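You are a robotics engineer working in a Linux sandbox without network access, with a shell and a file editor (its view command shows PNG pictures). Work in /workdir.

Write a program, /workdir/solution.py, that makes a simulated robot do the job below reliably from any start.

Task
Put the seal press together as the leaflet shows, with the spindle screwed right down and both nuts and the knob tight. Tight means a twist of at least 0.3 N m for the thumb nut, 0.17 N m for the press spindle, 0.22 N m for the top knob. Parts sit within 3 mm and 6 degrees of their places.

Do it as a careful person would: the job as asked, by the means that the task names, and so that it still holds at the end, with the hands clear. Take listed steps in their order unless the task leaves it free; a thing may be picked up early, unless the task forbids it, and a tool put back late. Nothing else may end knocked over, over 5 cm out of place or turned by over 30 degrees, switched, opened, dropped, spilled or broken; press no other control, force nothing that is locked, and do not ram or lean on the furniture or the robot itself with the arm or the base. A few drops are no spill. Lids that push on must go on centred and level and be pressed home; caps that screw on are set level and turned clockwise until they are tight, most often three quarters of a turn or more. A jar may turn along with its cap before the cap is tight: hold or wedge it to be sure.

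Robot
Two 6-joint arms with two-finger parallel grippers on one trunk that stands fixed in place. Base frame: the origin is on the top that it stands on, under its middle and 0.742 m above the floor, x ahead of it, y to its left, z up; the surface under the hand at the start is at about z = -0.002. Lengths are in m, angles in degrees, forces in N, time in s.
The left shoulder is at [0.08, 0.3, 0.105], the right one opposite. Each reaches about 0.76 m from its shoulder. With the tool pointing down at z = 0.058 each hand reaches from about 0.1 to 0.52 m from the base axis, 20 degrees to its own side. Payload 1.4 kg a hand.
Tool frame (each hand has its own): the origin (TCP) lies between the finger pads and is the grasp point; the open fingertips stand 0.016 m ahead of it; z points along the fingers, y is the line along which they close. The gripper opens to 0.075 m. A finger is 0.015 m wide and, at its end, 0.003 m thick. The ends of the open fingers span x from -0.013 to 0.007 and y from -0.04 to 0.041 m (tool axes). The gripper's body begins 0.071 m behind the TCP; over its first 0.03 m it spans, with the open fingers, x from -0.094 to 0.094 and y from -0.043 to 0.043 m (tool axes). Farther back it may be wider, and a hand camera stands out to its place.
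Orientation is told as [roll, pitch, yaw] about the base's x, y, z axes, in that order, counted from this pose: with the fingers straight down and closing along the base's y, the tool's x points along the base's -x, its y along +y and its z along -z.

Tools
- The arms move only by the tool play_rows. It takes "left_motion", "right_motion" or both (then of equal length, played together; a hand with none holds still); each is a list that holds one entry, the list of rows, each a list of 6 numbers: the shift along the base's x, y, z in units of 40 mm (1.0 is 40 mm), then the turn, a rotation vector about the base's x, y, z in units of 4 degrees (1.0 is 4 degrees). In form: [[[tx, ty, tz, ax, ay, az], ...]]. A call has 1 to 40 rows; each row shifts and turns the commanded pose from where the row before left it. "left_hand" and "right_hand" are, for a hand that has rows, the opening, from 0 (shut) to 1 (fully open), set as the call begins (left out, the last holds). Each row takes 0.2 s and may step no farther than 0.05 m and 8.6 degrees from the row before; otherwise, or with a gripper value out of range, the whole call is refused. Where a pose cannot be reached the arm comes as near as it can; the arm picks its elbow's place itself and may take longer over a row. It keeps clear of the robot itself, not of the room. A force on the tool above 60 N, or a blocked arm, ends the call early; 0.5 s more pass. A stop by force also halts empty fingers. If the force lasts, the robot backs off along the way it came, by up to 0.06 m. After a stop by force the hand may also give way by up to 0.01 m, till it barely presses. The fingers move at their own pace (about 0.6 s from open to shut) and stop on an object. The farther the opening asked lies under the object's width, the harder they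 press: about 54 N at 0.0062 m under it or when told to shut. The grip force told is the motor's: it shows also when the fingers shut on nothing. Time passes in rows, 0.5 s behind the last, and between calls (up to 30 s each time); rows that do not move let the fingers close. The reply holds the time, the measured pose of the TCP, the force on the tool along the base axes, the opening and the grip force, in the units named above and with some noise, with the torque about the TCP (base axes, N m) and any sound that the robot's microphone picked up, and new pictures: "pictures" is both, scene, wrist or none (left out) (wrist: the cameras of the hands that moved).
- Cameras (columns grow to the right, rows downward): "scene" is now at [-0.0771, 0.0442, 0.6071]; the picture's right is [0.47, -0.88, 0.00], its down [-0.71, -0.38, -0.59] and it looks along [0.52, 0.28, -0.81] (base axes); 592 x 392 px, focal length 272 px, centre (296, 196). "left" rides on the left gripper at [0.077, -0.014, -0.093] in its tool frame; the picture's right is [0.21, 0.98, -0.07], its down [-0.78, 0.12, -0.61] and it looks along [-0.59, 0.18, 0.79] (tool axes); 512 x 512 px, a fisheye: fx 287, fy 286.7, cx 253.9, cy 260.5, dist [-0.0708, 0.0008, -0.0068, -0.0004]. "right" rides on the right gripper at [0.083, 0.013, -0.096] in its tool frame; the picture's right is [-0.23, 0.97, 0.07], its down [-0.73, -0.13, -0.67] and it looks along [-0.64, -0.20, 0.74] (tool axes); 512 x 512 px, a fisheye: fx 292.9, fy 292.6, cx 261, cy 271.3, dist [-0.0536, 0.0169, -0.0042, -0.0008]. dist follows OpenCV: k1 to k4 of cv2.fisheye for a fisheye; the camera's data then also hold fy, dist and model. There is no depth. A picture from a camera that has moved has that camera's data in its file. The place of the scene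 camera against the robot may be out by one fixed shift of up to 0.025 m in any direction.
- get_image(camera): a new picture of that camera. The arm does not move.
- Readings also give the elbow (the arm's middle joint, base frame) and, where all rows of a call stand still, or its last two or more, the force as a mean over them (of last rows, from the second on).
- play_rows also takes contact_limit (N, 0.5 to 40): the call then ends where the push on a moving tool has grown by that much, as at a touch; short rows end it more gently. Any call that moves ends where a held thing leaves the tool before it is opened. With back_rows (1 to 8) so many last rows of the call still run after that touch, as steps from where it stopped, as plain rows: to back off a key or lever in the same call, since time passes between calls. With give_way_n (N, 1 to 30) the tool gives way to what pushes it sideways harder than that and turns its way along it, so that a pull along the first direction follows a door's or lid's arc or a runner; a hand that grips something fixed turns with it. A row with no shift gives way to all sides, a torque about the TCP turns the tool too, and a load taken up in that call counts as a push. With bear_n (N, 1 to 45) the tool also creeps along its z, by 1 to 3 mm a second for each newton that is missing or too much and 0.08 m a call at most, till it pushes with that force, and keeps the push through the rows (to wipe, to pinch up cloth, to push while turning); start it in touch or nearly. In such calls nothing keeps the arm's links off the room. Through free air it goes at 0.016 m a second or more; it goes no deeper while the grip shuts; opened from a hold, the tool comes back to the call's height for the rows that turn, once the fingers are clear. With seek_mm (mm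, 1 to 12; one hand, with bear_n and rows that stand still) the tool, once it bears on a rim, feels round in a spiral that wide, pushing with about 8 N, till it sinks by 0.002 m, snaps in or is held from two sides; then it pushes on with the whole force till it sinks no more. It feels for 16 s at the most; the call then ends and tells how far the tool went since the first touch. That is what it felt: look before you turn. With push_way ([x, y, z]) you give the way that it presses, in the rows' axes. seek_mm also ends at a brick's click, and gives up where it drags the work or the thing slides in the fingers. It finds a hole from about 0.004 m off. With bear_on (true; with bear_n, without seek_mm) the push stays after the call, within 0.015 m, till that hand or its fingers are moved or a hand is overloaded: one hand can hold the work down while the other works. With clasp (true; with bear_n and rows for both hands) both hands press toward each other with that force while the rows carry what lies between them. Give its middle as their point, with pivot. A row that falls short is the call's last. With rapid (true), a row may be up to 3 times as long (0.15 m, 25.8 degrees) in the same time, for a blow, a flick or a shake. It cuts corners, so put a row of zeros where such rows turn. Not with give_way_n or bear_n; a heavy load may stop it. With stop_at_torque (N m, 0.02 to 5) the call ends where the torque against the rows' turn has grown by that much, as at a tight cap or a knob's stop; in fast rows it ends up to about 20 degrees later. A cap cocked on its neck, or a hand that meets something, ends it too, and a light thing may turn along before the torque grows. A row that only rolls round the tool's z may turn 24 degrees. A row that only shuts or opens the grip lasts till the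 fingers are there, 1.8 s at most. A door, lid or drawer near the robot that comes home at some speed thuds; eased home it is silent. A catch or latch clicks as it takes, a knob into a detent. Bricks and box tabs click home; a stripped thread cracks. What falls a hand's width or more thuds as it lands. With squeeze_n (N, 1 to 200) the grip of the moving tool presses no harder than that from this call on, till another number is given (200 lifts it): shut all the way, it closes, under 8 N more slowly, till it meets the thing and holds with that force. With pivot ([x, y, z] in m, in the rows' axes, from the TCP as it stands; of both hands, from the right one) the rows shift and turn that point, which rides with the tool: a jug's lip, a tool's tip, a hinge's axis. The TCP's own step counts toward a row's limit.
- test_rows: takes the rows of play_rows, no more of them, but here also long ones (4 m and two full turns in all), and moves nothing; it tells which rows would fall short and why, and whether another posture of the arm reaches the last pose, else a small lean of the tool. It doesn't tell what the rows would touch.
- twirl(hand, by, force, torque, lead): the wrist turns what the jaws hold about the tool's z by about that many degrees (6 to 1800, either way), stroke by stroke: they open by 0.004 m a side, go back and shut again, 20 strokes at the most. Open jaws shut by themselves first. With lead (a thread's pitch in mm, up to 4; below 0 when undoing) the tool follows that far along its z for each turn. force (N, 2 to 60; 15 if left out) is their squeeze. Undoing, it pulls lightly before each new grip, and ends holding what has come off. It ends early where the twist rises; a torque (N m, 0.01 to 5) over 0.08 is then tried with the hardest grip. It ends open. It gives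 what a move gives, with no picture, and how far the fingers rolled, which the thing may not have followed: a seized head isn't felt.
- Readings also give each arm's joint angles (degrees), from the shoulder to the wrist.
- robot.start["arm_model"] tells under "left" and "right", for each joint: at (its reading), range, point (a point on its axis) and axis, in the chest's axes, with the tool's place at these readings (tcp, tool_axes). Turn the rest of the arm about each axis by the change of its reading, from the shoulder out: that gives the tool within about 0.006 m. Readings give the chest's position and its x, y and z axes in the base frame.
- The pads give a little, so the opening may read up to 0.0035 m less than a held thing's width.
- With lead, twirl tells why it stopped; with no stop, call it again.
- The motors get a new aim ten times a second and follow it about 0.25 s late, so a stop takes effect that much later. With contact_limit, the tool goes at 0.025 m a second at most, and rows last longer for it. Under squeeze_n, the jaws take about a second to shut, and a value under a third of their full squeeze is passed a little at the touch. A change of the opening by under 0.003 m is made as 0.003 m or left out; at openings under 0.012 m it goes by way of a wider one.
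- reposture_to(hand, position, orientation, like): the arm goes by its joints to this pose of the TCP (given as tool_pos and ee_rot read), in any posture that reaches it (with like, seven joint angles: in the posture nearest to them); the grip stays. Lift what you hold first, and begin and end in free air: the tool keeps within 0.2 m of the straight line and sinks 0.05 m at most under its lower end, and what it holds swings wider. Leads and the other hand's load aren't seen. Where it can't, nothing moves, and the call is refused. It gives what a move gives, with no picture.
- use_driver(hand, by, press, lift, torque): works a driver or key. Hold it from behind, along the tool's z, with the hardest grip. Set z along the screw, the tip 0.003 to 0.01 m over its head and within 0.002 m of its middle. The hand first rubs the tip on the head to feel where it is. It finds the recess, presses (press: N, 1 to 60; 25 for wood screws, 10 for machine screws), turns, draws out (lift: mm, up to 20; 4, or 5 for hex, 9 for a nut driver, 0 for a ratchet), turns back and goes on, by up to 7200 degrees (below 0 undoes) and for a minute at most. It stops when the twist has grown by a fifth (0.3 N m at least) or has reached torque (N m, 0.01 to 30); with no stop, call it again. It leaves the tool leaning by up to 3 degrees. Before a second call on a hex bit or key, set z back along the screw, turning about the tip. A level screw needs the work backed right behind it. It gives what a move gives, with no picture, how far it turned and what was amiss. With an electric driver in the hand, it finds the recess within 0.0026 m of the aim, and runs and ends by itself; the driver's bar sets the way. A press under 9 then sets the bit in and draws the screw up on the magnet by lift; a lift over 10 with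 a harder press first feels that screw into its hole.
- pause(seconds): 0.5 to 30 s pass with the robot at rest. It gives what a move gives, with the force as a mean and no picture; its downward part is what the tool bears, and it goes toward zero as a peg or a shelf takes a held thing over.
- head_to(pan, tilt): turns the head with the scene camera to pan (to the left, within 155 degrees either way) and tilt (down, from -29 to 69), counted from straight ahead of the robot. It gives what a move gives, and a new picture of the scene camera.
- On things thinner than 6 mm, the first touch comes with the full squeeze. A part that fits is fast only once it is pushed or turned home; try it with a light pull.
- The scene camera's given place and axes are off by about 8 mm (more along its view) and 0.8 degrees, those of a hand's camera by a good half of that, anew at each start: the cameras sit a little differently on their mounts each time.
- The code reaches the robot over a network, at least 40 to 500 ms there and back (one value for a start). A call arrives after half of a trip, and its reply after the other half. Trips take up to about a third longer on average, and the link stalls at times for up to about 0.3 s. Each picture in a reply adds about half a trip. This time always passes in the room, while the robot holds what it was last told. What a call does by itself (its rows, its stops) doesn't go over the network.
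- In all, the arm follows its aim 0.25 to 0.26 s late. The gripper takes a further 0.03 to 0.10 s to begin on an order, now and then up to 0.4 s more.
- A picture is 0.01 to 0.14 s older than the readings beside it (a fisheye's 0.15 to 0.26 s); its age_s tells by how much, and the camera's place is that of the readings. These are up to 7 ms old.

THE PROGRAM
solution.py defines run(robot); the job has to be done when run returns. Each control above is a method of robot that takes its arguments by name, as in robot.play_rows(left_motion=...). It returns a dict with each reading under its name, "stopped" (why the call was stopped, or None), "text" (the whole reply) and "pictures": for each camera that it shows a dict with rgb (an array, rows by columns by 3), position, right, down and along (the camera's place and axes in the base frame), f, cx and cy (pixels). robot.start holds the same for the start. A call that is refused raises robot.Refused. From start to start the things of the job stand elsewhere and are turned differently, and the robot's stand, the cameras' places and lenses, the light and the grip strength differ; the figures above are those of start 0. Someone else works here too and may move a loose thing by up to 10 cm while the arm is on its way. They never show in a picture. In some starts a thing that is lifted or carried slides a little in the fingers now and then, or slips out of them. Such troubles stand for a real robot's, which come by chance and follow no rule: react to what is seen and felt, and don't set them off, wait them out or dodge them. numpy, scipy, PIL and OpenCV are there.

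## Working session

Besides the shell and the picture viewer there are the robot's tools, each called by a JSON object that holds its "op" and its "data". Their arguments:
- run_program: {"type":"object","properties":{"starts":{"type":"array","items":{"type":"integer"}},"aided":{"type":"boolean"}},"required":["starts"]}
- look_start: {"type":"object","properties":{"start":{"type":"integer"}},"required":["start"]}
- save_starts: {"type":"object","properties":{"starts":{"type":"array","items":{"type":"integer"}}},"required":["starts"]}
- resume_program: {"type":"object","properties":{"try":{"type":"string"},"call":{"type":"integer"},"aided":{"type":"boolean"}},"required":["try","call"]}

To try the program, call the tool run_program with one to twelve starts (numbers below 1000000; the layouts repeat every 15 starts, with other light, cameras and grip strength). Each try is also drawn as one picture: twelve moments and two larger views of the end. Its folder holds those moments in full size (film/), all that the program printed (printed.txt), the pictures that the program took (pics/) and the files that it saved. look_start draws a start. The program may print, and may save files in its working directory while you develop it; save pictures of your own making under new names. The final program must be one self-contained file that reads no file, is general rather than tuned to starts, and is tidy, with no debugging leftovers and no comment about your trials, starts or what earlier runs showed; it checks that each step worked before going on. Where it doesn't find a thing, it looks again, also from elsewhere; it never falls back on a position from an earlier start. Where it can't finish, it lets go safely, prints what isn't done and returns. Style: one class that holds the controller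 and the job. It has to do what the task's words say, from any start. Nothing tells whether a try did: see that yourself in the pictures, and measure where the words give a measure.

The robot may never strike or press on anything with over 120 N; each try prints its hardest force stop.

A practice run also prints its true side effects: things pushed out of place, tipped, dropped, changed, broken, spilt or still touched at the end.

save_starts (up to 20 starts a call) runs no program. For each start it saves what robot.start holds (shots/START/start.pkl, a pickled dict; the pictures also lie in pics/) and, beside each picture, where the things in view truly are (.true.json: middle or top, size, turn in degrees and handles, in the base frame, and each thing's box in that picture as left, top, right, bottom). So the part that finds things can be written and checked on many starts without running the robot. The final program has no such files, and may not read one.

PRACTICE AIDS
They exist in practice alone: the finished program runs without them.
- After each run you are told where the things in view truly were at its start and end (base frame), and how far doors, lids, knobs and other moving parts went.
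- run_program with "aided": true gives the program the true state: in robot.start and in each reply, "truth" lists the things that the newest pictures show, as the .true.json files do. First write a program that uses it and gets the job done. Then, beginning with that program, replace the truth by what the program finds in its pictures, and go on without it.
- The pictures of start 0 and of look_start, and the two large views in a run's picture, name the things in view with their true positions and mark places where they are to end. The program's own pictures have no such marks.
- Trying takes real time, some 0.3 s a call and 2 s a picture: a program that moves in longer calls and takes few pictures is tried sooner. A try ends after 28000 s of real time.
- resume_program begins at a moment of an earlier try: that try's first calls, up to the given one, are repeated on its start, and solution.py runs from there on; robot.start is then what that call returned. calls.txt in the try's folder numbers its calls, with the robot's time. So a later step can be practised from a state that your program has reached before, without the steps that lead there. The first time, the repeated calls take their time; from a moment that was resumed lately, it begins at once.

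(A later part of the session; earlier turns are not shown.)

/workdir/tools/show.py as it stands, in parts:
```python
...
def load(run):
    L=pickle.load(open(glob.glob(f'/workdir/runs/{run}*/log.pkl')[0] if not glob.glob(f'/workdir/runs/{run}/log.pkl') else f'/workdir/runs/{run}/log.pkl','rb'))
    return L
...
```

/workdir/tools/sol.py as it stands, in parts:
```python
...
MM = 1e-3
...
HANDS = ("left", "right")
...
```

```bash
cd /workdir && cat src/70_job.py
```

```text
    # ------------------------------------------------------------ viewpoints

    def view(self, arm, point, height, roll=0, tilt=0):
        """A picture of a point from about that height above it, with the hand turned about so."""
        bearing = heading(point - arm.foot)
        rolls, tilts, backs, ups = np.array(list(product(np.arange(-100, 101, 25) * DEG, np.arange(0, 46, 15) * DEG,
                                                         (-0.1, -0.04, 0, 0.05, 0.1, 0.2), (0, 0.04)))).T
        frames = shift(*point) @ shift(z=height + ups) @ turn(Z, bearing) @ shift(-backs)
        tools = frames @ turn(Y, -tilts) @ turn(Z, rolls) @ DOWN
        postures = self.posture(arm, tools)
        sights = unit(carry(inverse(tools), [point])[:, 0] - arm.lens[:3, 3])
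        cost = (np.abs(rolls - roll) + np.abs(tilts - tilt) + 4 * np.abs(backs) + 5 * ups
                + 8 * np.maximum(norm(sights - unit(np.array([-0.3, 0, 1]))) - 0.2, 0))
        cost[joint_room(postures) < 2 * DEG] = np.inf
        order = np.argsort(cost)[:min(100, np.isfinite(cost).sum())]
        margin = 0.02 if arm.trained else 0.035
        clear = order[self.clearance(arm, postures[order], self.obstacles(arm), FULL_OPENING) > margin] if len(order) else []
        if not len(clear):
            raise RuntimeError("no place to look from")
        self.travel(arm, postures[clear[0]], None if arm.held else FULL_OPENING)
        return self.look(arm)

    def sight_all(self, picture, reach=0.3):
        """Sights what lies near the camera, and tells which things were where they are expected."""
        eye, held = self.camera(picture)[:3, 3], picture["arm"] and picture["arm"].held
        return [thing for thing in self.things if norm(self.middle(thing) - eye) < reach + 0.15 * (thing is self.base)
                and thing is not held and self.sight(thing, picture)]

    def train(self, arm):
        """Learns an arm's errors from views of the base."""
        for roll, tilt in ((0, 0), (-75, 0), (-50, 30), (25, 30), (75, 0)):
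            picture = self.view(arm, self.middle(self.base), 0.16, roll * DEG, tilt * DEG)
            self.sight_fingers(picture)
            self.sight_all(picture)
        arm.trained = True

    # ------------------------------------------------------------ choosing a grasp

    def grasp(self, kind, spins, tilts):
        """Poses of the tool on a part, in the part's axes."""
        height = PARTS[kind].grip * self.mm + 0.002 * np.abs(np.sin(2 * tilts)) * (np.abs(tilts) < 47 * DEG)
        return shift(z=height) @ turn(Z, spins) @ turn(Y, -tilts) @ DOWN @ shift(z=-0.008)

    def grasps(self, kind, place):
        """The grasps that come from above on a part at that place, with level jaws, and their tilts against its axis."""
        up = place[2, :3]
        spins = heading(up) + np.arange(24) * 15 * DEG if kind in ROUND else (0, np.pi)
        spins, tilts = np.array(list(product(spins, np.arange(-24, 24) * 7.5 * DEG))).T
        grasps = self.grasp(kind, spins, tilts)
        good = (grasps[:, :3, 2] @ up < -np.cos(47 * DEG)) & (np.abs(grasps[:, :3, 1] @ up) < 0.2)
        return grasps[good], tilts[good]

    def rate(self, arm, tools, lifts, width, *spared):
        """A cost for each pose at which to grip or let go, coming from that far off."""
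        low, high = self.posture(arm, tools), self.posture(arm, pose(position=lifts) @ tools)
        slack = np.minimum(joint_room(low), joint_room(high))
        cost = np.where(slack > 0, np.abs(low[:, 5]) + np.maximum(4 - slack / DEG, 0) / 2, np.inf)
        good = np.flatnonzero(slack > 0)
        if len(good):
            *obstacles, table = self.obstacles(arm, *spared)
            room = room_between(*self.body(arm, [*low[good], *high[good]], width), obstacles).reshape(2, -1).min(0)
            cost[good] += np.where(room > 0, np.maximum(0.012 - room, 0) / 0.003, np.inf)
            cost[good] += np.where(room_between(*self.body(arm, low[good], width), [table]) > -0.001, 0, np.inf)
        return cost

    def lifts(self, kind, places, grasps):
        """The way by which the hand comes and goes: along the fingers, but straight up from the spindle's block."""
        standing = (places[..., 2, 2:3] > 0.7) & (kind == "spindle")
        return np.where(standing, 0.04 * Z, 0.035 * unit(0.5 * Z - (places @ grasps)[..., :3, 2]))

    def rate_grasps(self, arm, thing, places, grasps):
        width = PARTS[thing.kind].width * self.mm + 0.014
        return self.rate(arm, places @ grasps, self.lifts(thing.kind, places, grasps), width, thing)

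    def seats(self, kind, x):
        """The poses, in the base's axes, in which a part may go home."""
        centre, spins = [x * self.mm, 0], np.arange(24) * 15 * DEG if kind in ROUND else np.array([0, np.pi])
        for host in self.things:
            if host.fitted and host.kind == HOSTS.get(kind):
                place = inverse(self.place(self.base)) @ self.place(host)
                centre, spins = carry(place, Z * 0.04)[:2], spins + wrap(heading(place[:, 0]), np.pi / 2)
        return shift(*centre, PARTS[kind].seat * self.mm) @ turn(Z, spins)

    def rate_seats(self, thing, seats, grasp):
        arm, part, tools = self.worker, PARTS[thing.kind], self.place(self.base) @ seats @ grasp
        cost = self.rate(arm, tools, Z * ((part.gates[0] - part.seat) * self.mm + 0.01), part.width * self.mm + 0.01, thing)
        if part.pitch:
            return np.max([np.roll(cost, step) for step in range(9)], 0)
        return cost + 12 * norm((seats @ grasp @ arm.lens)[:, :2, 3])

    def choose_grasp(self, thing, place, x):
        """The best grasp by which the working arm can take a part at that place and also fit it, if there is one."""
        grasps, tilts = self.grasps(thing.kind, place)
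        cost = self.rate_grasps(self.worker, thing, place, grasps) + np.abs(tilts) / (8 * DEG)
        seats, best, least = self.seats(thing.kind, x), None, np.inf
        while cost.min(initial=np.inf) < least:
            index = cost.argmin()
            total = cost[index] + self.rate_seats(thing, seats, grasps[index]).min()
            if total < least:
                best, least = grasps[index], total
            cost[tilts == tilts[index]] = np.inf
        return best

    # ------------------------------------------------------------ taking a part

    def take(self, arm, thing, grasp):
        part, lift = PARTS[thing.kind], self.lifts(thing.kind, self.place(thing), grasp)
        self.travel(arm, self.posture(arm, shift(*lift) @ self.place(thing) @ grasp), FULL_OPENING)
        for share in (0.9, 0.6, 0.6):
            self.settle(arm, shift(*share * lift) @ self.place(thing) @ grasp, -unit(lift))
            self.expect(thing, self.place(thing), (2, 2, 1, 0.3, 0.3, 1))
            if not self.sight(thing, self.look(arm)):
                raise RuntimeError(f"the {thing.kind} is not where it was")
            if share < 0.9 and norm(np.cross(unit(lift), (self.tool(arm) - self.place(thing) @ grasp)[:3, 3])) < 0.003:
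                break
        self.grip(arm, part.width * self.mm + 0.014)
        self.slide(arm, self.place(thing) @ grasp, 0.15)
        place = self.place(thing)
        if (self.tool(arm) - place @ grasp)[2, 3] > 0.004:
            raise RuntimeError(f"the fingers met something at the {thing.kind}")
        self.grip(arm, 0, part.squeeze)
        hold, planned = inverse(self.tool(arm)) @ place, inverse(grasp)
        pivot = Z * part.grip * self.mm
        rotation = (turn(Y, gap(grasp, inverse(hold))[4] * -1) @ planned)[:3, :3]
        arm.held = thing
        self.expect(thing, self.tool(arm) @ pose(rotation, carry(hold, pivot) * [1, 0, 1] - rotation @ pivot), np.zeros(6))
        self.check_grip(arm)
        self.slide(arm, shift(*lift) @ self.tool(arm))
        arm.aim = arm.joints
        self.sight_load(arm, self.look(arm))

    def check_grip(self, arm):
        if abs(arm.width + 0.0012 - PARTS[arm.held.kind].width * self.mm) > 0.004:
            raise RuntimeError(f"the {arm.held.kind} is not in the fingers")

    def sight_load(self, arm, picture):
        """Finds how the part sits in the fingers, also if it has slid."""
        self.check_grip(arm)
        for spread in ((0.7, 0.7, 0.7, 0.5, 0.5 if arm.held.kind in ROUND else 1.5, 0.5), (4, 1, 4, 1, 5, 1)):
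            self.expect(arm.held, self.place(arm.held), spread)
            if self.sight(arm.held, picture):
                return
        raise RuntimeError(f"the {arm.held.kind} sits badly in the fingers")

    def let_go(self, arm, fitted, lift=0.04):
        thing, place = arm.held, self.place(arm.held)
        self.grip(arm, arm.width + 0.012)
        arm.held, thing.fitted = None, fitted
        self.expect(thing, place, (1.5, 1.5, 1.5, 1, 1, 1))
        self.rise(arm, lift)

    # ------------------------------------------------------------ fitting a part

    def hand_for(self, arm, spot):
        """The pose of the tool that puts what it holds at a pose given in the base's axes."""
        return self.place(self.base) @ spot @ inverse(self.place(arm.held)) @ self.tool(arm)

    def spot(self, thing):
        return inverse(self.place(self.base)) @ self.place(thing)

    def hover(self, arm, spot, tolerance, looks):
        """Brings the held part to a pose given in the base's axes."""
        for attempt in range(looks + 2):
            self.settle(arm, self.hand_for(arm, spot))
            if attempt < looks:
                picture = self.look(arm)
                self.sight_load(arm, picture)
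                self.sight_all(picture, 0.22)
            miss = gap(spot, self.spot(arm.held))
            if norm(miss[:2]) + (0 if arm.held.kind in ROUND else 0.03 * abs(miss[5])) < tolerance * (1 + attempt / 4):
                return

    def lower(self, arm, height, stride=0.08):
        """Aims the held part straight at a height over the base's foot, and tells how far it stays above that."""
        aim = self.tool(arm, arm.aim)
        lead = aim[2, 3] - self.tool(arm)[2, 3]
        self.slide(arm, shift(z=height - self.spot(arm.held)[2, 3] - lead) @ aim, stride)
        return self.spot(arm.held)[2, 3] - height

    def sink(self, arm, goal, step=0.002):
        """Lowers the held part step by step to a height, and tells whether nothing held it up."""
        start = self.spot(arm.held)[2, 3]
        heights = np.linspace(start, goal, max(int((start - goal) / step), 0) + 2)[1:]
        return all(self.lower(arm, height, 25 * step) < 0.001 + step / 5 for height in heights)

    def stir(self, arm, radius, twist):
        """Moves the held part round in a small circle and to and fro about its axis."""
        phase = np.linspace(0, 2 * np.pi, 10)[1:]
        size = np.r_[np.ones(8), 0] * radius
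        centre = shift(*self.middle(arm.held))
        moves = shift(size * np.cos(phase), size * np.sin(phase)) @ centre @ turn(Z, twist * np.sin(phase)) @ inverse(centre)
        self.follow(arm, self.posture(arm, moves @ self.tool(arm, arm.aim)))

    def pass_gate(self, arm, seat, gate):
        """Gets the held part past a rim at that height, by light taps round where the cameras show it."""
        for attempt, offset in enumerate(SEARCH):
            self.hover(arm, shift(*offset, gate + 0.004 - seat[2, 3]) @ seat, 0.7 * MM, (2, 1, 0, 0)[attempt % 4])
            self.sink(arm, gate - 0.005)
            if self.spot(arm.held)[2, 3] > gate - 0.0035:
                self.stir(arm, 1.2 * MM, (8 if arm.held.kind == "fly arm" else 1.5) * DEG)
                self.sink(arm, gate - 0.005)
            if self.spot(arm.held)[2, 3] < gate - 0.0035:
                return
            self.rise(arm, 0.004)
        raise RuntimeError(f"the {arm.held.kind} does not go on")

    def push_home(self, arm, seat):
        for _ in range(4):
            self.sink(arm, seat[2, 3] + 0.003, 0.008)
            self.sink(arm, seat[2, 3] - 0.004, 0.003)
            if self.spot(arm.held)[2, 3] < seat[2, 3] + 0.002:
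                return
            self.stir(arm, 1 * MM, 1.5 * DEG)

    def fit(self, thing, x):
        arm, part, seats = self.worker, PARTS[thing.kind], self.seats(thing.kind, x)
        seat = seats[self.rate_seats(thing, seats, inverse(self.place(thing)) @ self.tool(arm)).argmin()]
        above = shift(z=(part.gates[0] - part.seat) * self.mm + 0.012) @ seat
        self.travel(arm, np.clip(self.posture(arm, self.hand_for(arm, above)), *LIMITS))
        picture = self.look(arm)
        self.sight_load(arm, picture)
        self.sight_all(picture, 0.22)
        if part.pitch:
            self.start_thread(arm, seat, part.gates[0] * self.mm)
        else:
            for gate in part.gates:
                self.pass_gate(arm, seat, gate * self.mm)
            self.push_home(arm, seat)
        self.let_go(arm, True, 0.03)
        self.sight_all(self.look(arm))

    # ------------------------------------------------------------ screwing

    def arc(self, arm, thing, tool, angles):
        """Postures that turn a pose of the tool about a part's axis, and follow its thread."""
        centre = shift(*self.place(thing)[:3, 3])
        lead = shift(z=angles * PARTS[thing.kind].pitch * self.mm / (2 * np.pi))
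        return self.posture(arm, lead @ centre @ turn(Z, angles) @ inverse(centre) @ tool)

    def sweep(self, arm, thing, tool):
        """The angles, falling, through which that pose of the tool can be turned about a part."""
        angles = np.arange(48, -49, -1) * 5 * DEG
        postures = self.arc(arm, thing, tool, angles)
        room = room_between(*self.body(arm, postures, PARTS[thing.kind].width * self.mm + 0.012), self.obstacles(arm, thing))
        bad = (joint_room(postures) < DEG) | (room < 0.001) | (norm(np.gradient(postures, axis=0)) > 15 * DEG)
        run = np.cumsum(bad)
        return angles[(run == run[48]) & ~bad & ~bad[48]]

    def stroke(self, arm, thing, tool, angles, stride=1.7, **options):
        return self.follow(arm, spread_rows([arm.aim, *self.arc(arm, thing, tool, angles)], stride), rapid=True, **options)

    def start_thread(self, arm, seat, gate):
        """Sets the held part on its thread and turns it till a light pull shows that it has caught."""
        thing = arm.held
        for offset in SEARCH:
            self.hover(arm, shift(*offset, gate + 0.004 - seat[2, 3]) @ seat, 0.6 * MM, 2)
            self.sink(arm, gate - 0.012)
            tool, rest = self.tool(arm, arm.aim), self.spot(thing)[2, 3]
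            angles = self.sweep(arm, thing, tool)
            self.stroke(arm, thing, tool, np.r_[0, angles[angles < 0]], 1, stop_at_torque=0.25)
            if self.lower(arm, rest + 0.004) < -0.003:
                self.lower(arm, self.spot(thing)[2, 3])
                return
            self.rise(arm, 0.004)
        raise RuntimeError(f"the {thing.kind} does not catch its thread")

    def screw_down(self, thing):
        arm, part = self.worker, PARTS[thing.kind]
        upright = shift(*self.place(thing)[:3, 3]) @ turn(Z, heading(self.middle(thing) - arm.foot))
        spins, tilts = np.array(list(product((0, -70, 70), (0, 6, 12, 18, 24, 30)))).T * DEG
        options = [(tool, self.sweep(arm, thing, tool), tilt) for tool, tilt in zip(upright @ self.grasp(thing.kind, spins, tilts), tilts)]
        tool, angles, _ = max(options, key=lambda option: len(option[1]) - option[2] / (2 * DEG))
        opening = part.width * self.mm + 0.012
        self.travel(arm, np.clip(self.posture(arm, tool @ shift(z=-0.03)), *LIMITS), opening)
        self.slide(arm, tool, 0.2)
        now, turned = 0, 0
        while turned < 10 * 2 * np.pi:
            self.stroke(arm, thing, tool, angles[angles >= now][::-1])
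            arm.aim = arm.joints
            self.grip(arm, 0, 25)
            start = heading(self.tool(arm)[:, 1])
            free = self.stroke(arm, thing, tool, angles, stop_at_torque=0.2)
            self.grip(arm, opening)
            swept = (start - heading(self.tool(arm)[:, 1]) + 0.2) % (2 * np.pi) - 0.2
            now, turned = angles[0] - swept, turned + max(swept, 1)
            tool = shift(z=-swept * part.pitch * self.mm / (2 * np.pi)) @ tool
            if not free:
                now, tight = self.tighten(thing, tool, now, angles)
                if tight:
                    break
        self.slide(arm, self.tool(arm) @ shift(z=-0.03))

    def tighten(self, thing, tool, now, angles):
        """Turns on in small steps with the hardest grip. Tells the angle reached and whether the twist was."""
        arm, part, start = self.worker, PARTS[thing.kind], min(angles[0], angles.mean() + 25 * DEG)
        self.stroke(arm, thing, tool, np.linspace(now, start, 12))
        arm.aim = arm.joints
        self.grip(arm, 0)
        for now in angles[angles < start][:16]:
            self.follow(arm, self.arc(arm, thing, tool, np.array([now])))
            tight = self.reply[arm.hand + "_ft_torque"][2] > part.twist
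            if tight:
                break
        self.grip(arm, arm.width + 0.013)
        return now, tight

    def step(self, kind, x):
        thing = min((thing for thing in self.things if thing.kind == kind and not thing.fitted),
                    key=lambda thing: norm(self.middle(thing) - self.middle(self.base)))
        self.sight_all(self.view(self.worker, self.middle(thing), 0.09))
        grasp = self.choose_grasp(thing, self.place(thing), x)
        if grasp is None:
            raise RuntimeError("no grasp")
        self.take(self.worker, thing, grasp)
        self.fit(thing, x)
        if PARTS[kind].pitch:
            self.screw_down(thing)
            self.expect(thing, self.place(self.base) @ self.seats(kind, x)[0], (1, 1, 2, 0.3, 0.3, 0))
            self.sight_all(self.look(self.worker))

    def work(self):
        if self.base is None:
            self.survey()
        for step in STEPS[len(self.done):]:
            self.step(*step)
            self.done.append(step)


def run(robot):
    SealPress(robot).work()
```

```bash
cd /workdir && cat tools/dev.py tools/opt.py build.sh tools/lg.sh; cat tools/fb.py; cat tools/mock.py
```

```text
# ================================================================ development only
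import glob, json, os, pickle, sys, time, traceback
np.set_printoptions(suppress=True, linewidth=200, precision=2)
NAMES = {"counter die": "die", "spring sleeve": "sleeve", "die plate": "plate", "press bridge": "bridge", "thumb nut": "nut",
         "press spindle": "spindle", "fly arm": "fly arm", "top knob": "knob", "spindle block": "block"}
U6 = np.array([MM] * 3 + [DEG] * 3)


class Dev(SealPress):
    out, log, depth = None, [], 0

    def say(self, *a):
        text = " ".join(map(str, a))
        text = text if "\n" in text else " ".join(text.replace("[ ", "[").replace(" ]", "]").replace(", ", " ").split()).replace("[ ", "[")
        print(f"[{len(Dev.log)} {self.reply.get('time', 0):.0f}s]" + " " * Dev.depth, text, file=Dev.out or sys.stdout, flush=True)

    def call(self, name, **k):
        super().call(name, **k)
        r = self.reply
        Dev.log.append((name, k, r))
        if r["stopped"]:
            self.say("STOPPED", name, r["stopped"])
        extra = [l for l in r["text"].split("\n") if l.split(":")[0] not in self.robot.start["text"] and "joints allow" not in l and "mean force" not in l and l != r["stopped"] and "stops so far" not in l]
        if extra:
            self.say("TEXT", extra)
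        if os.path.exists("/workdir/STOP"):
            raise KeyboardInterrupt

    def truth_of(self, thing):
        T = [t for t in self.reply.get("truth") or [] if NAMES.get(t["name"]) == thing.kind]
        if not T:
            return ""
        top = max(p.corners[:, 2].max() for p in SHAPES[thing.kind]) * self.size
        c = carry(self.place(thing), [0, 0, top / 2])
        t = min(T, key=lambda t: norm(t["centre"] - c))
        return f"err {((c - t['centre']) / MM).round(1)} true {t['centre']} yaw {t['yaw']} tilt {t['tilt']}"

    def match(self, picture, shape, view, free, around=()):
        self.last_prior = view(self.mean)
        self.last_fit = super().match(picture, shape, view, free, around)
        return self.last_fit

    def sight_fingers(self, picture):
        super().sight_fingers(picture)
        self.say("fingers", self.last_fit and round(self.last_fit.score, 2), round(self.surprise), self.mean[picture["arm"].mount] / U6)

    def sight(self, thing, picture, *a, **k):
        self.surprise, self.last_fit = -1, None
        ok = super().sight(thing, picture, *a, **k)
        f = self.last_fit
        if f is not None:
            held = any(a.held is thing for a in self.arms)
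            self.reply.setdefault("fits", []).append(dict(kind=thing.kind, ok=ok, frame=f.frame, prior=self.last_prior, score=f.score, pixels=f.pixels,
                                                          support=f.support / f.length, held=held, size=self.size, fitted=thing.fitted,
                                                          camera=picture["arm"].hand if picture["arm"] else "scene", eye=self.camera(picture),
                                                          free=cv2.imencode(".png", picture["free"])[1],
                                                          around=[(o.kind, rescaled(inverse(self.place(thing)) @ self.place(o), 1 / self.size)) for o in self.things if o is not thing]))
            self.say("see", thing.kind, "held" * held, "OK" if ok else "no", f"sc {f.score:.2f} sh {f.shown:.2f} len {f.length.sum():.0f} d {norm(f.frame[:3, 3]):.2f} chi {self.surprise:.0f}",
                     (gap(self.last_prior, f.frame) / U6).round(1), self.truth_of(thing))
        return ok

    def status(self, thing, label=""):
        arm = self.worker
        T = inverse(self.place(self.base)) @ self.place(thing)
        self.say(label, f"w {arm.width / MM:.1f} F {self.reply[arm.hand + '_force']} M {self.reply[arm.hand + '_ft_torque']}",
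                 f"part {(T[:3, 3] / self.mm).round(1)} lag {((arm.aim - arm.joints) / DEG).round(1)} roll {arm.joints[5] / DEG:.0f}", self.truth_of(thing).split("true")[-1])

    def report(self):
        m = self.mean
        B = self.place(self.base)
        self.say("k", round(self.size, 4), "table", m[self.table_slot] / MM, "base", B[:3, 3] / MM, round(heading(B[:, 0]) / DEG, 2))
        for a in self.arms:
            if a.trained:
                self.say(a.hand, "off", m[a.offset] / DEG, "shift", m[a.shift] / MM, "give", m[a.give][1:5] / DEG, "play", m[a.play] / DEG, "mount", m[a.mount] / U6)

    def mark(self, label):
        state = {k: v for k, v in self.__dict__.items() if k not in ("robot", "reply", "last_fit")}
        key = (self.reply["time"], self.reply["left_tool_pos"], self.reply["right_tool_pos"])
        pickle.dump((key, state), open(f"mark_{len(Dev.log):04d}_{label}.pkl", "wb"))
        self.say("=== MARK", label, f"cpu {time.process_time():.0f} wall {time.time() - Dev.t0:.0f}")

    def resume(self):
        r = self.robot.start
        best = []
        for p in glob.glob("/workdir/runs/*/mark_*.pkl"):
            key, state = pickle.load(open(p, "rb"))
            best.append((abs(key[0] - r["time"]) * 1e-4 + norm(np.r_[key[1], key[2]] - np.r_[r["left_tool_pos"], r["right_tool_pos"]]), p))
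        e, p = min(best)
        self.say("resumed", p, e)
        self.__dict__.update(pickle.load(open(p, "rb"))[1])
        return p

    def step(self, kind, x):
        self.mark(kind.replace(" ", ""))
        self.report()
        if len(self.done) >= OPT.get("steps", 99):
            raise KeyboardInterrupt
        return super().step(kind, x)

    def survey(self):
        if not OPT.get("cheat"):
            return super().survey()
        s = int(os.getcwd().split("start")[-1].split("_")[0]) % 15
        seen = {}
        for q in (s, s + 15):
            for c in ("scene", "left", "right"):
                for t in json.load(open(f"/workdir/shots/{q}/pics/000_{c}.true.json"))["things"]:
                    if not any(u["name"] == t["name"] and norm(np.subtract(u["centre"], t["centre"])) < 0.01 for u in seen.values()):
                        seen[len(seen)] = t
        W = pickle.load(open("/workdir/tmp/bases.pkl", "rb"))[s]
        self.base = self.new_thing("base", shift(W[0, 3], W[1, 3], -0.003) @ turn(Z, heading(W[:, 0])), (20, 20, 0, 0, 0, 3))
        self.sight(self.base, self.develop(self.reply["pictures"]["scene"]))
        for t in seen.values():
            if t["name"] == "leaflet":
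                l, w, h = np.array(t["size"]) / MM
                F = shift(*t["centre"][:2]) @ turn(Z, t["yaw"] * DEG)
                self.furniture += moved([box("x", l, w, 0, h, spacing=50), box("x", 3000, 100, 0, 1000, 0, w / 2 + 55, 500)], F)
            else:
                P = shift(*t["centre"][:2], -0.003 + (0.0055 if t["name"] == "press spindle" else 0)) @ turn(Z, t["yaw"] * DEG)
                self.new_thing(NAMES[t["name"]], P, (4, 4, 0.3, 0.3, 0.3, 3))
        self.worker = min(self.arms, key=lambda arm: norm(arm.foot - W[:3, 3]))
        other, = (a for a in self.arms if a is not self.worker)
        self.travel(other, np.array([np.sign(other.foot[1]) * 30, -25, 118, 80, 0, 0]) * DEG)
        self.train(self.worker)


def traced(name):
    inner = getattr(Dev, name)

    def outer(self, *a, **k):
        def short(v):
            if isinstance(v, Record):
                return getattr(v, "hand", None) or getattr(v, "kind", "rec")
            if isinstance(v, np.ndarray):
                return str((v[:3, 3] / MM).round(1)) if v.shape == (4, 4) else str((v / DEG).round()) if v.shape == (6,) else str(v.round(3)) if v.size < 6 else f"arr{v.shape}"
            if isinstance(v, (list, tuple)):
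                return "(" + ",".join(map(short, v[:4])) + ")"
            return "pic" if isinstance(v, dict) else f"{v:.4f}" if isinstance(v, float) else "fn" if callable(v) else str(v)
        self.say(">", name, *map(short, a), *(f"{n}={short(v)}" for n, v in k.items()))
        Dev.depth += 1
        try:
            result = inner(self, *a, **k)
        finally:
            Dev.depth -= 1
        arm = next((v for v in a if isinstance(v, Record) and hasattr(v, "hand")), self.worker)
        info = ""
        if arm:
            info = f"w {arm.width / MM:.1f} F {self.reply[arm.hand + '_force']} M {self.reply[arm.hand + '_ft_torque']} tcp {(self.tool(arm)[:3, 3] / MM).round(1)}"
            if arm.held:
                T = inverse(self.place(self.base)) @ self.place(arm.held)
                info += f" part {(T[:3, 3] / self.mm).round(1)} tilt {(T[:2, 2] / DEG).round(1)} yaw {heading(T[:, 0]) / DEG:.1f}"
        thing = arm and (arm.held or next((v for v in a if isinstance(v, Record) and hasattr(v, "kind")), None))
        self.say("<", name, short(result), info, self.truth_of(thing).split("true")[-1] if thing else "")
        return result
    setattr(Dev, name, outer)


OPT = {}
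exec(open("/workdir/tools/opt.py").read())
for _name in OPT.get("trace", "").split():
    if hasattr(Dev, _name):
        traced(_name)


def run(robot):
    Dev.out, Dev.t0 = open("dev.txt", "w"), time.time()
    job = Dev.__new__(Dev)
    job.robot, job.reply = robot, robot.start
    try:
        if robot.start["time"] > 1:
            job.resume()
        else:
            job.__init__(robot)
        if "experiment" in OPT:
            OPT["experiment"](job)
        else:
            job.work()
    except BaseException:
        job.say(traceback.format_exc())
        print(traceback.format_exc()[-300:])
    job.mark("end")
    for name, k, r in [("start", {}, robot.start)] + Dev.log:
        for p in r["pictures"].values():
            if "rgb" in p:
                p["png"] = cv2.imencode(".png", p.pop("rgb"))[1]
    pickle.dump([("start", {}, robot.start)] + Dev.log, open("log.pkl", "wb"))
OPT.update(cheat=True, steps=8, trace="take hover sink stir pass_gate push_home start_thread stroke tighten let_go")
#!/bin/bash
# build.sh [final]
cd /workdir
cat src/*.py > tmp/final.py
cat tmp/final.py tools/dev.py > tools/sol.py
if [ "$1" = final ]; then cp tmp/final.py solution.py; else cp tools/sol.py solution.py; fi
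cd tools && python3 -c "import sol"
#!/bin/bash
# lg.sh run from to [grep -v pattern] [width]
awk -v a=$2 -v b=$3 '{n=substr($1,2)+0} n>=a && n<=b' /workdir/runs/$1/dev.txt | grep -v " > \|stops so far" | grep -Ev "${4:-see }" | sed 's/ tcp \[[^]]*\]//; s/ None//; s/; the commanded.*//' | cut -c1-${5:-170}
from shapes import *
import json
par=dict(a=107,b=43,h=12,bx=96.7,by=31.6,bh=15,br=5.3,px=61,zt=104,zs=80,ro=27.6,ri=20.3,zr=18,rp=6.85,rs=3.9)
sh=mk_base(**par);out={}
for s in [0,1,2,3,5,6,7,8,9,10,11,12,13,14]:
    d=pickle.load(open(f'../shots/{s}/start.pkl','rb'));p=prep(d['pictures']['scene'])
    g=p['img'].mean(2);ring=(g>1.6*cv2.erode(g,np.ones((7,7))))&(cv2.medianBlur(g.astype(np.uint8),15)<70)
    best=None
    X,Y=np.meshgrid(np.arange(.2,.5,.003),np.arange(-.4,.4,.003));C=np.c_[X.ravel(),Y.ravel(),X.ravel()*0+.014];a=np.arange(16)*np.pi/8;U=np.c_[np.cos(a),np.sin(a),0*a];Ti=inv(cam_pose(p))
    f=lambda r:np.log(sample(g,proj(p,app(Ti,C[:,None]+r*U)))+10)
    sc=np.percentile(f(.024)-np.maximum(f(.014),f(.034)),30,axis=1);c=C[sc.argmax()]
    for yaw in range(0,180,12):
        m=fit(p,sh,Ti@pose(rz(np.radians(yaw)),c-[0,0,.018]),[.01,.01,.01,.003,.003,.2],(5,3,2))
        if best is None or m.score>best.score:best=m
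    W=cam_pose(p)@best.T;out[s]=W;c=W[:3,3]
    print(s,c.round(3),round(np.degrees(np.arctan2(W[1,0],W[0,0]))),round(best.score,2),'rL %.2f rR %.2f'%(np.hypot(c[0]-.06,c[1]-.3),np.hypot(c[0]-.06,c[1]+.3)))
pickle.dump(out,open('../tmp/bases.pkl','wb'))
# dry run without physics or pictures: catches coding errors and shows planning results
import sys,os,pickle,copy
from sol import *
import sol
class Mock:
    class Refused(Exception):pass
    def __init__(s,n):
        s.start=pickle.load(open(f'/workdir/shots/{n}/start.pkl','rb'));s.T={h:told_tool(s.start,h) for h in HANDS};s.w={h:.075 for h in HANDS};s.t=0;s.job=None
    def play_rows(s,**k):
        for h in HANDS:
            for r in k.get(h+'_motion',[[]])[0]:
                r=np.array(r);assert k.get('rapid') or norm(r[:3])<=1.25 and norm(r[3:])<=2.15
                s.T[h]=pose(turn(r[3:]*4*DEG)[:3,:3]@s.T[h][:3,:3],s.T[h][:3,3]+r[:3]*.04);s.t+=.2
            if h+'_hand' in k:
                s.w[h]=k[h+'_hand']*.075
                if s.w[h]==0:
                    a=s.job.arms[HANDS.index(h)];t=min((t for t in s.job.things if t.kind in PARTS),key=lambda t:norm(s.job.place(t)[:3,3]+[0,0,PARTS[t.kind].grip*MM]-s.job.tool(a)[:3,3]));s.w[h]=PARTS[t.kind].width*s.job.mm-.001
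        s.t+=.7;r=dict(s.start,time=s.t)
        for h in HANDS:
            r[h+'_tool_pos']=s.T[h][:3,3].tolist();r[h+'_ee_rot']=Rotation.from_matrix((s.T[h]@DOWN)[:3,:3]).as_euler('xyz',degrees=True).tolist();r[h+'_grip_width']=s.w[h]
        return r
class Blind(Dev):
    def sight(s,*a,**k):return True
    def sight_fingers(s,p):pass
    def mark(s,l):s.say('MARK',l,time.process_time())
if __name__=='__main__':
    n=int(sys.argv[1]);os.makedirs(f'/tmp/m_start{n}',exist_ok=True);os.chdir(f'/tmp/m_start{n}')
    m=Mock(n);j=m.job=Blind(m);OPT['cheat']=True;j.work()
```

```bash
cd /workdir && ls runs && tools/lg.sh 012_start5 427 520 "see " 200 | head -70
```

```text
002_start1
004_start0
005_start14
005_start29
006_start6
007_start6
008_start6
009_start6
010_start6
011_start6
012_start10
012_start5
012_start6
012_start8
[427 862s] === MARK spindle cpu 19 wall 933
[427 862s] k 0.9886 table [-2.74] base [311.56 -130.72 -2.74] 128.88
[427 862s] right off [0.55 -0.34 -0.67 2.43 -1.19 -0.14] shift [11.58 -0.17 0.57] give [0.07 0.2 0.29 1.11] play [-0.1 -0.05 -0.05 -0. 0. -0. ] mount [1.98 -1.17 0.01 0.07 -0.26 -0.03]
[439 882s] < take w 29.8 F [-5.4 -0.2 -2.9] M [-0.02 -0.04 -0.04] part [-192.4 -25.4 46.6] tilt [0.7 0.9] yaw -66.7 [0.449 -0.262 0.075] yaw 62.0 tilt 1
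[445 894s]  < hover w 29.8 F [1.6 1.4 -1.1] M [0.0 0.0 -0.06] part [-0.4 -0.5 110.2] tilt [-0.2 0.2] yaw 14.7 [0.311 -0.131 0.136] yaw 144.0 tilt 0
[451 902s]  < sink False w 29.6 F [2.8 2.1 -0.3] M [-0.05 0.02 0.0] part [-0.6 -0.4 101.] tilt [-0.2 0.2] yaw 14.8 [0.311 -0.131 0.127] yaw 144.0 tilt 0
[452 908s]  < stroke True w 29.8 F [4.2 1.0 0.7] M [0.06 0.02 0.07] part [-1.2 -0.6 97.7] tilt [0.3 0.2] yaw -154.4 [0.312 -0.131 0.124] yaw -25.0 tilt 1
[459 929s]  < hover w 29.6 F [2.1 2.9 -0.7] M [0.01 0.08 -0.02] part [-1.1 0.3 110.8] tilt [-0.2 0.] yaw 14.7 [0.311 -0.131 0.137] yaw 144.0 tilt 1
[468 939s]  < sink True w 29.6 F [3.1 2.4 0.2] M [-0.01 0.04 -0.04] part [-1.3 -0.3 93.9] tilt [-0. 0.1] yaw 14.7 [0.311 -0.131 0.12] yaw 144.0 tilt 1
[469 945s]  < stroke True w 29.6 F [1.4 1.6 -1.1] M [0.03 0.04 0.0] part [-0.7 -0.9 91.2] tilt [-0. -0.4] yaw -153.9 [0.312 -0.131 0.118] yaw -25.0 tilt 1
[477 969s]  < hover w 29.6 F [3.4 4.0 0.1] M [0.04 0.04 -0.06] part [-1.5 0.3 110.1] tilt [0.1 0.1] yaw 14.5 [0.311 -0.132 0.136] yaw 144.0 tilt 1
[486 978s]  < sink True w 29.6 F [2.3 3.3 -0.6] M [0.02 0.06 -0.05] part [-2.7 0.6 94.6] tilt [0.1 0.1] yaw 14.5 [0.311 -0.132 0.121] yaw 144.0 tilt 1
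[487 984s]  < stroke True w 29.6 F [2.1 1.6 -0.1] M [0.05 -0.03 0.05] part [-2.1 0.5 92.8] tilt [-0.5 0.] yaw -159.0 [0.311 -0.132 0.12] yaw -29.0 tilt 1
[494 1006s]  < hover w 29.6 F [-1.0 -1.1 -3.5] M [0.0 -0.04 -0.01] part [-0.3 -0.5 109.5] tilt [-0.4 0.1] yaw 14.8 [0.311 -0.131 0.136] yaw 144.0 tilt 1
[495 1008s]  < sink False w 29.6 F [1.5 2.3 -0.3] M [-0.05 -0.01 0.0] part [-0.3 -1. 109.1] tilt [-0.3 0.2] yaw 14.9 [0.311 -0.131 0.136] yaw 144.0 tilt 1
[496 1010s]  < stroke True w 29.6 F [-2.7 -2.5 -3.7] M [0.0 -0.06 -0.02] part [-2.2 -2.8 108.1] tilt [-0.1 0.3] yaw -14.3 [0.314 -0.13 0.135] yaw 115.0 tilt 1
[500 1018s]  < hover w 29.6 F [1.4 1.7 -1.7] M [-0.05 0.01 -0.06] part [0.3 0.5 109.3] tilt [-0.4 0.4] yaw 14.2 [0.31 -0.131 0.136] yaw 144.0 tilt 1
[508 1027s]  < sink True w 29.6 F [3.1 2.8 0.7] M [-0.04 0.01 -0.04] part [-0.5 0.6 94.1] tilt [-0.4 0.4] yaw 14.3 [0.31 -0.131 0.12] yaw 144.0 tilt 1
[509 1033s]  < stroke True w 29.6 F [3.8 1.2 0.3] M [-0.01 0.01 0.04] part [-0.5 0.7 92.5] tilt [0.3 -0.4] yaw -159.1 [0.311 -0.131 0.119] yaw -29.0 tilt 1
[517 1057s]  < hover w 29.6 F [3.8 3.6 0.5] M [0.01 0.03 -0.06] part [-2.7 0.5 109.] tilt [-0. -0.2] yaw 14.4 [0.312 -0.133 0.136] yaw 147.0 tilt 5
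```

View /workdir/start0/pics/000_scene.png

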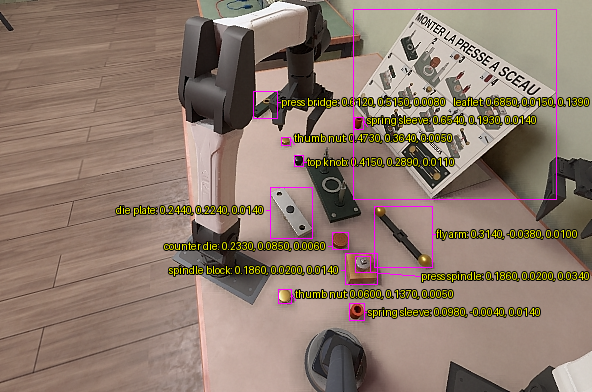

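```bash
cd /workdir/tools && cat > d2.py <<'E'
from sol import *
import sys
run=sys.argv[1];a,b=map(int,sys.argv[2:4])
L=pickle.load(open(f'../runs/{run}/log.pkl','rb'))
for i in range(a,min(b,len(L))):
    n,k,r=L[i];h=[h for h in HANDS if h+'_motion' in k]
    if not h: continue
    h=h[0];R=np.array(k[h+'_motion'][0]);d=R[:,:3].sum(0)*40
    m=(np.array(r[h+'_tool_pos'])-L[i-1][2][h+'_tool_pos'])/MM
    print(i,f"{r['time']-L[i-1][2]['time']:.1f}s",len(R),'cmd',d.round(1),round(R[:,5].sum()*4),'got',m.round(1),'F',r[h+'_force'],'M',r[h+'_ft_torque'],'w',r[h+'_grip_width'],k.get(h+'_hand',''),'pic'*('pictures' in k))
E
python3 d2.py 012_start5 445 470; python3 d2.py 012_start8 28 60
```

```text
445 1.2s 1 cmd [0. 0. 0.] 0 got [-0.1  0.3 -0.2] F [1.6, 1.4, -1.1] M [0.0, 0.0, -0.06] w 0.0298  pic
446 1.5s 1 cmd [-0. -0. -2.] 0 got [-0.3  0.2 -1.6] F [2.2, 2.6, 0.3] M [-0.07, 0.03, -0.07] w 0.0298  
447 1.1s 1 cmd [-0.  -0.  -1.8] 0 got [-0.2 -0.6 -2.1] F [2.8, 2.6, 0.3] M [-0.08, 0.01, -0.04] w 0.0298  
448 1.1s 1 cmd [-0.  -0.  -1.8] 0 got [-0.1  0.6 -1.1] F [3.6, 2.4, 0.4] M [-0.07, -0.02, -0.05] w 0.0298  
449 1.1s 1 cmd [-0.  -0.  -1.8] 0 got [ 0.1 -0.7 -2.1] F [3.6, 2.8, 0.9] M [-0.05, -0.03, -0.03] w 0.0298  
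450 1.2s 1 cmd [-0.  -0.  -1.8] 0 got [-0.5  0.4 -2.1] F [4.0, 2.2, 0.0] M [-0.07, 0.0, 0.0] w 0.0296  
451 1.1s 1 cmd [-0.  -0.  -1.8] 0 got [ 0.9  0.3 -0.2] F [2.8, 2.1, -0.3] M [-0.05, 0.02, 0.0] w 0.0296  
452 6.0s 25 cmd [ 4.1 -4.9  1.3] -171 got [ 3.1 -4.1  0. ] F [4.2, 1.0, 0.7] M [0.06, 0.02, 0.07] w 0.0298  
453 1.5s 3 cmd [-0.5 -0.3  6.4] 0 got [-0.1  0.   6.8] F [-3.4, -2.1, -4.6] M [0.06, -0.03, 0.06] w 0.0298  
454 1.1s 1 cmd [ 0.5 -2.4  4.1] 1 got [ 1.7 -1.7  3.6] F [-3.6, -1.4, -4.3] M [0.07, -0.03, -0.02] w 0.0298  
455 9.0s 40 cmd [-37.    1.2  -0.7] 118 got [-35.8   0.7  -0.8] F [-3.0, -2.9, -4.7] M [-0.02, -0.07, -0.05] w 0.0296  
456 5.2s 21 cmd [34.6  3.   0.3] 51 got [30.3  4.5 -0.4] F [3.3, 2.9, 0.1] M [0.02, 0.07, -0.05] w 0.0296  
457 1.1s 1 cmd [0. 0. 0.] 0 got [0.2 0.  0.2] F [3.1, 3.7, -0.1] M [0.02, 0.0, -0.03] w 0.0296  pic
458 2.3s 4 cmd [ 1.9 -1.4 -0.1] 0 got [ 1.5 -2.   0.4] F [2.0, 2.8, -0.8] M [0.07, 0.04, -0.07] w 0.0296  
459 1.1s 1 cmd [0. 0. 0.] 0 got [ 0.4 -0.2  0. ] F [2.1, 2.9, -0.7] M [0.01, 0.08, -0.02] w 0.0296  pic
460 1.5s 1 cmd [-0.  -0.  -1.9] 0 got [ 0.   0.6 -1.5] F [2.9, 3.7, 0.6] M [0.05, 0.05, -0.02] w 0.0296  
461 1.1s 1 cmd [-0.  -0.  -1.9] 0 got [-0.3  0.  -2.7] F [2.8, 3.2, 0.3] M [0.02, 0.07, -0.04] w 0.0296  
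462 1.2s 1 cmd [-0.  -0.  -1.9] 0 got [ 0.8 -0.3 -1.7] F [3.8, 3.5, -0.2] M [0.02, 0.07, -0.02] w 0.0296  
463 1.1s 1 cmd [-0.  -0.  -1.9] 0 got [-0.5 -0.1 -2. ] F [3.8, 3.5, 0.1] M [0.0, 0.05, -0.06] w 0.0296  
464 1.1s 1 cmd [-0.  -0.  -1.9] 0 got [ 0.   0.2 -1.8] F [3.5, 3.1, -0.4] M [0.02, 0.06, 0.01] w 0.0296  
465 1.2s 1 cmd [-0.  -0.  -1.9] 0 got [-0.2  0.2 -2. ] F [2.8, 1.6, 0.3] M [0.0, 0.08, -0.03] w 0.0296  
466 1.0s 1 cmd [-0.  -0.  -1.9] 0 got [ 0.2  0.3 -2.2] F [3.7, 3.6, 0.1] M [0.05, 0.05, -0.03] w 0.0296  
467 1.2s 1 cmd [-0.  -0.  -1.9] 0 got [ 0.3 -0.5 -1.5] F [3.3, 4.1, 0.5] M [0.02, 0.06, -0.04] w 0.0296  
468 1.1s 1 cmd [-0.  -0.  -1.9] 0 got [-0.3  0.7 -1.4] F [3.1, 2.4, 0.2] M [-0.01, 0.04, -0.04] w 0.0296  
469 5.9s 25 cmd [1.8 0.7 0.9] -170 got [ 2.4 -1.7  0.4] F [1.4, 1.6, -1.1] M [0.03, 0.04, 0.0] w 0.0296  
28 2.1s 4 cmd [-5.1  1.  -2.3] 1 got [-4.2  1.  -1.9] F [-0.2, -0.1, 0.6] M [-0.06, 0.03, -0.01] w 0.0358  
29 1.3s 1 cmd [0. 0. 0.] 0 got [-0.1  0.2 -0.1] F [0.8, 0.2, 0.4] M [-0.04, 0.04, -0.05] w 0.0358  pic
30 2.2s 4 cmd [-1.2 -0.4 -0.4] 0 got [-1.2 -1.2 -1.1] F [0.4, 0.1, 1.3] M [-0.07, 0.08, -0.03] w 0.0358  
31 1.2s 1 cmd [-0.  -0.1 -1.7] 0 got [ 0.3  0.1 -1.5] F [-0.1, -0.4, 1.0] M [-0.04, 0.04, -0.05] w 0.0358  
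32 1.2s 1 cmd [-0.  -0.1 -1.8] 0 got [ 0.8  0.1 -1.4] F [-0.5, 0.1, 0.8] M [-0.07, 0.05, -0.05] w 0.0358  
33 1.2s 1 cmd [-0.  -0.1 -1.7] 0 got [-0.5  0.  -1.9] F [-0.8, 0.5, 1.3] M [-0.06, 0.04, -0.06] w 0.0358  
34 1.3s 1 cmd [-0.  -0.1 -1.7] 0 got [-0.3  0.5 -1.2] F [0.0, -2.4, 2.0] M [-0.05, 0.07, -0.03] w 0.0358  
35 1.2s 1 cmd [-0.  -0.1 -1.7] 0 got [-0.1  0.  -0.4] F [-0.7, -2.5, 11.6] M [0.04, 0.24, 0.04] w 0.0358  
36 2.8s 9 cmd [ 0.8 -0.1  2.9] 0 got [ 1.9 -0.3  0.6] F [-1.7, 0.2, -2.6] M [-0.02, 0.0, -0.08] w 0.0358  
37 1.1s 1 cmd [0.7 0.4 4.1] 0 got [1.3 1.4 3.7] F [0.2, 0.2, -3.5] M [0.03, -0.02, -0.04] w 0.0358  
38 1.5s 2 cmd [4.2 0.2 8.2] 0 got [5.9 1.5 8.2] F [-0.6, 0.2, -3.4] M [0.02, -0.04, -0.07] w 0.0358  
39 2.0s 5 cmd [ -9.3  -5.2 -11.4] 0 got [-13.2  -8.   -9.4] F [-3.0, -1.3, 3.5] M [-0.05, 0.11, -0.01] w 0.0358  
40 1.1s 1 cmd [0. 0. 0.] 0 got [ 0.   0.2 -0.1] F [-3.6, -1.5, 3.4] M [-0.08, 0.11, -0.03] w 0.0358  pic
41 2.3s 5 cmd [5.3 3.9 3.9] 0 got [5.2 4.9 3.5] F [0.0, 0.4, 0.4] M [-0.09, 0.03, -0.06] w 0.0358  
42 1.8s 4 cmd [ 0.  -1.3  0.4] 0 got [ 0.8 -1.7  0.9] F [0.5, -0.3, 0.9] M [-0.05, 0.06, -0.05] w 0.0358  
43 1.3s 1 cmd [-0.  -0.1 -1.9] 0 got [-0.6  0.2 -2. ] F [0.0, 0.6, 1.6] M [-0.07, 0.05, -0.03] w 0.0358  
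44 1.3s 1 cmd [-0.  -0.1 -2. ] 0 got [-0.7 -0.5 -2.4] F [-0.4, -1.1, 0.9] M [-0.1, 0.05, -0.01] w 0.0358  
45 1.2s 1 cmd [-0.  -0.1 -2. ] 0 got [ 0.8  0.3 -1.9] F [-0.8, 0.7, 0.4] M [-0.07, 0.03, -0.06] w 0.0358  
46 1.3s 1 cmd [-0.  -0.1 -2. ] 0 got [ 0.  -0.2 -0.8] F [-0.1, -0.4, 7.2] M [-0.09, 0.06, -0.04] w 0.0358  
47 1.1s 1 cmd [-0.  -0.1 -1.9] 0 got [ 0.  -0.3 -0.5] F [-4.0, -0.4, 14.5] M [-0.28, -0.11, -0.12] w 0.0358  
48 2.9s 9 cmd [-0.9  2.3  2.9] 0 got [-0.4  3.   0.8] F [-2.4, -3.1, 1.3] M [0.0, 0.06, -0.11] w 0.0358  
49 1.4s 1 cmd [0.7 0.4 4.2] 0 got [-0.3 -0.1  2.3] F [1.8, 0.8, -1.1] M [-0.03, 0.05, -0.04] w 0.0358  
50 1.3s 1 cmd [-0.9  1.5  6.8] 0 got [2.4 3.5 7.4] F [1.2, 0.6, -2.9] M [-0.03, -0.04, -0.06] w 0.0358  
51 2.0s 5 cmd [-4.  -6.3 -9.2] -1 got [-5.7 -7.6 -7.3] F [-2.4, -1.7, 2.5] M [-0.11, 0.11, -0.06] w 0.0358  
52 2.0s 4 cmd [2.8 2.  3.6] 0 got [1.7 1.  2.6] F [1.2, -0.1, 1.4] M [-0.08, 0.04, -0.06] w 0.0358  
53 1.2s 1 cmd [-0.  -0.1 -2. ] 0 got [-0.9 -0.2 -1.8] F [0.5, 0.4, 0.7] M [-0.08, 0.07, -0.08] w 0.0358  
54 1.2s 1 cmd [-0.  -0.1 -2. ] 0 got [ 0.4 -0.7 -1. ] F [-3.3, -1.2, 7.0] M [-0.14, 0.14, -0.07] w 0.0358  
55 1.1s 1 cmd [-0.  -0.1 -2. ] 0 got [-0.2  0.  -0.5] F [-4.2, -3.1, 12.9] M [-0.27, 0.21, -0.06] w 0.0358  
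56 3.0s 9 cmd [ 0.7 -0.   3. ] 0 got [6.1 1.9 0.8] F [-2.8, -0.5, -0.3] M [-0.02, -0.09, -0.06] w 0.0358  
57 1.1s 1 cmd [0.7 0.4 4.2] 0 got [-2.   0.1  2.7] F [1.6, 0.0, -3.5] M [0.0, -0.03, -0.02] w 0.0358  
58 1.2s 1 cmd [ 4.3 -0.9  7.6] 0 got [ 5.2 -0.4  8.4] F [2.1, 1.1, -2.8] M [-0.02, -0.06, -0.07] w 0.0358  
59 2.1s 5 cmd [ -7.3  -0.  -13.3] 0 got [ -9.3  -1.6 -11.4] F [0.5, -0.8, 2.0] M [-0.1, -0.01, -0.04] w 0.0358  
```

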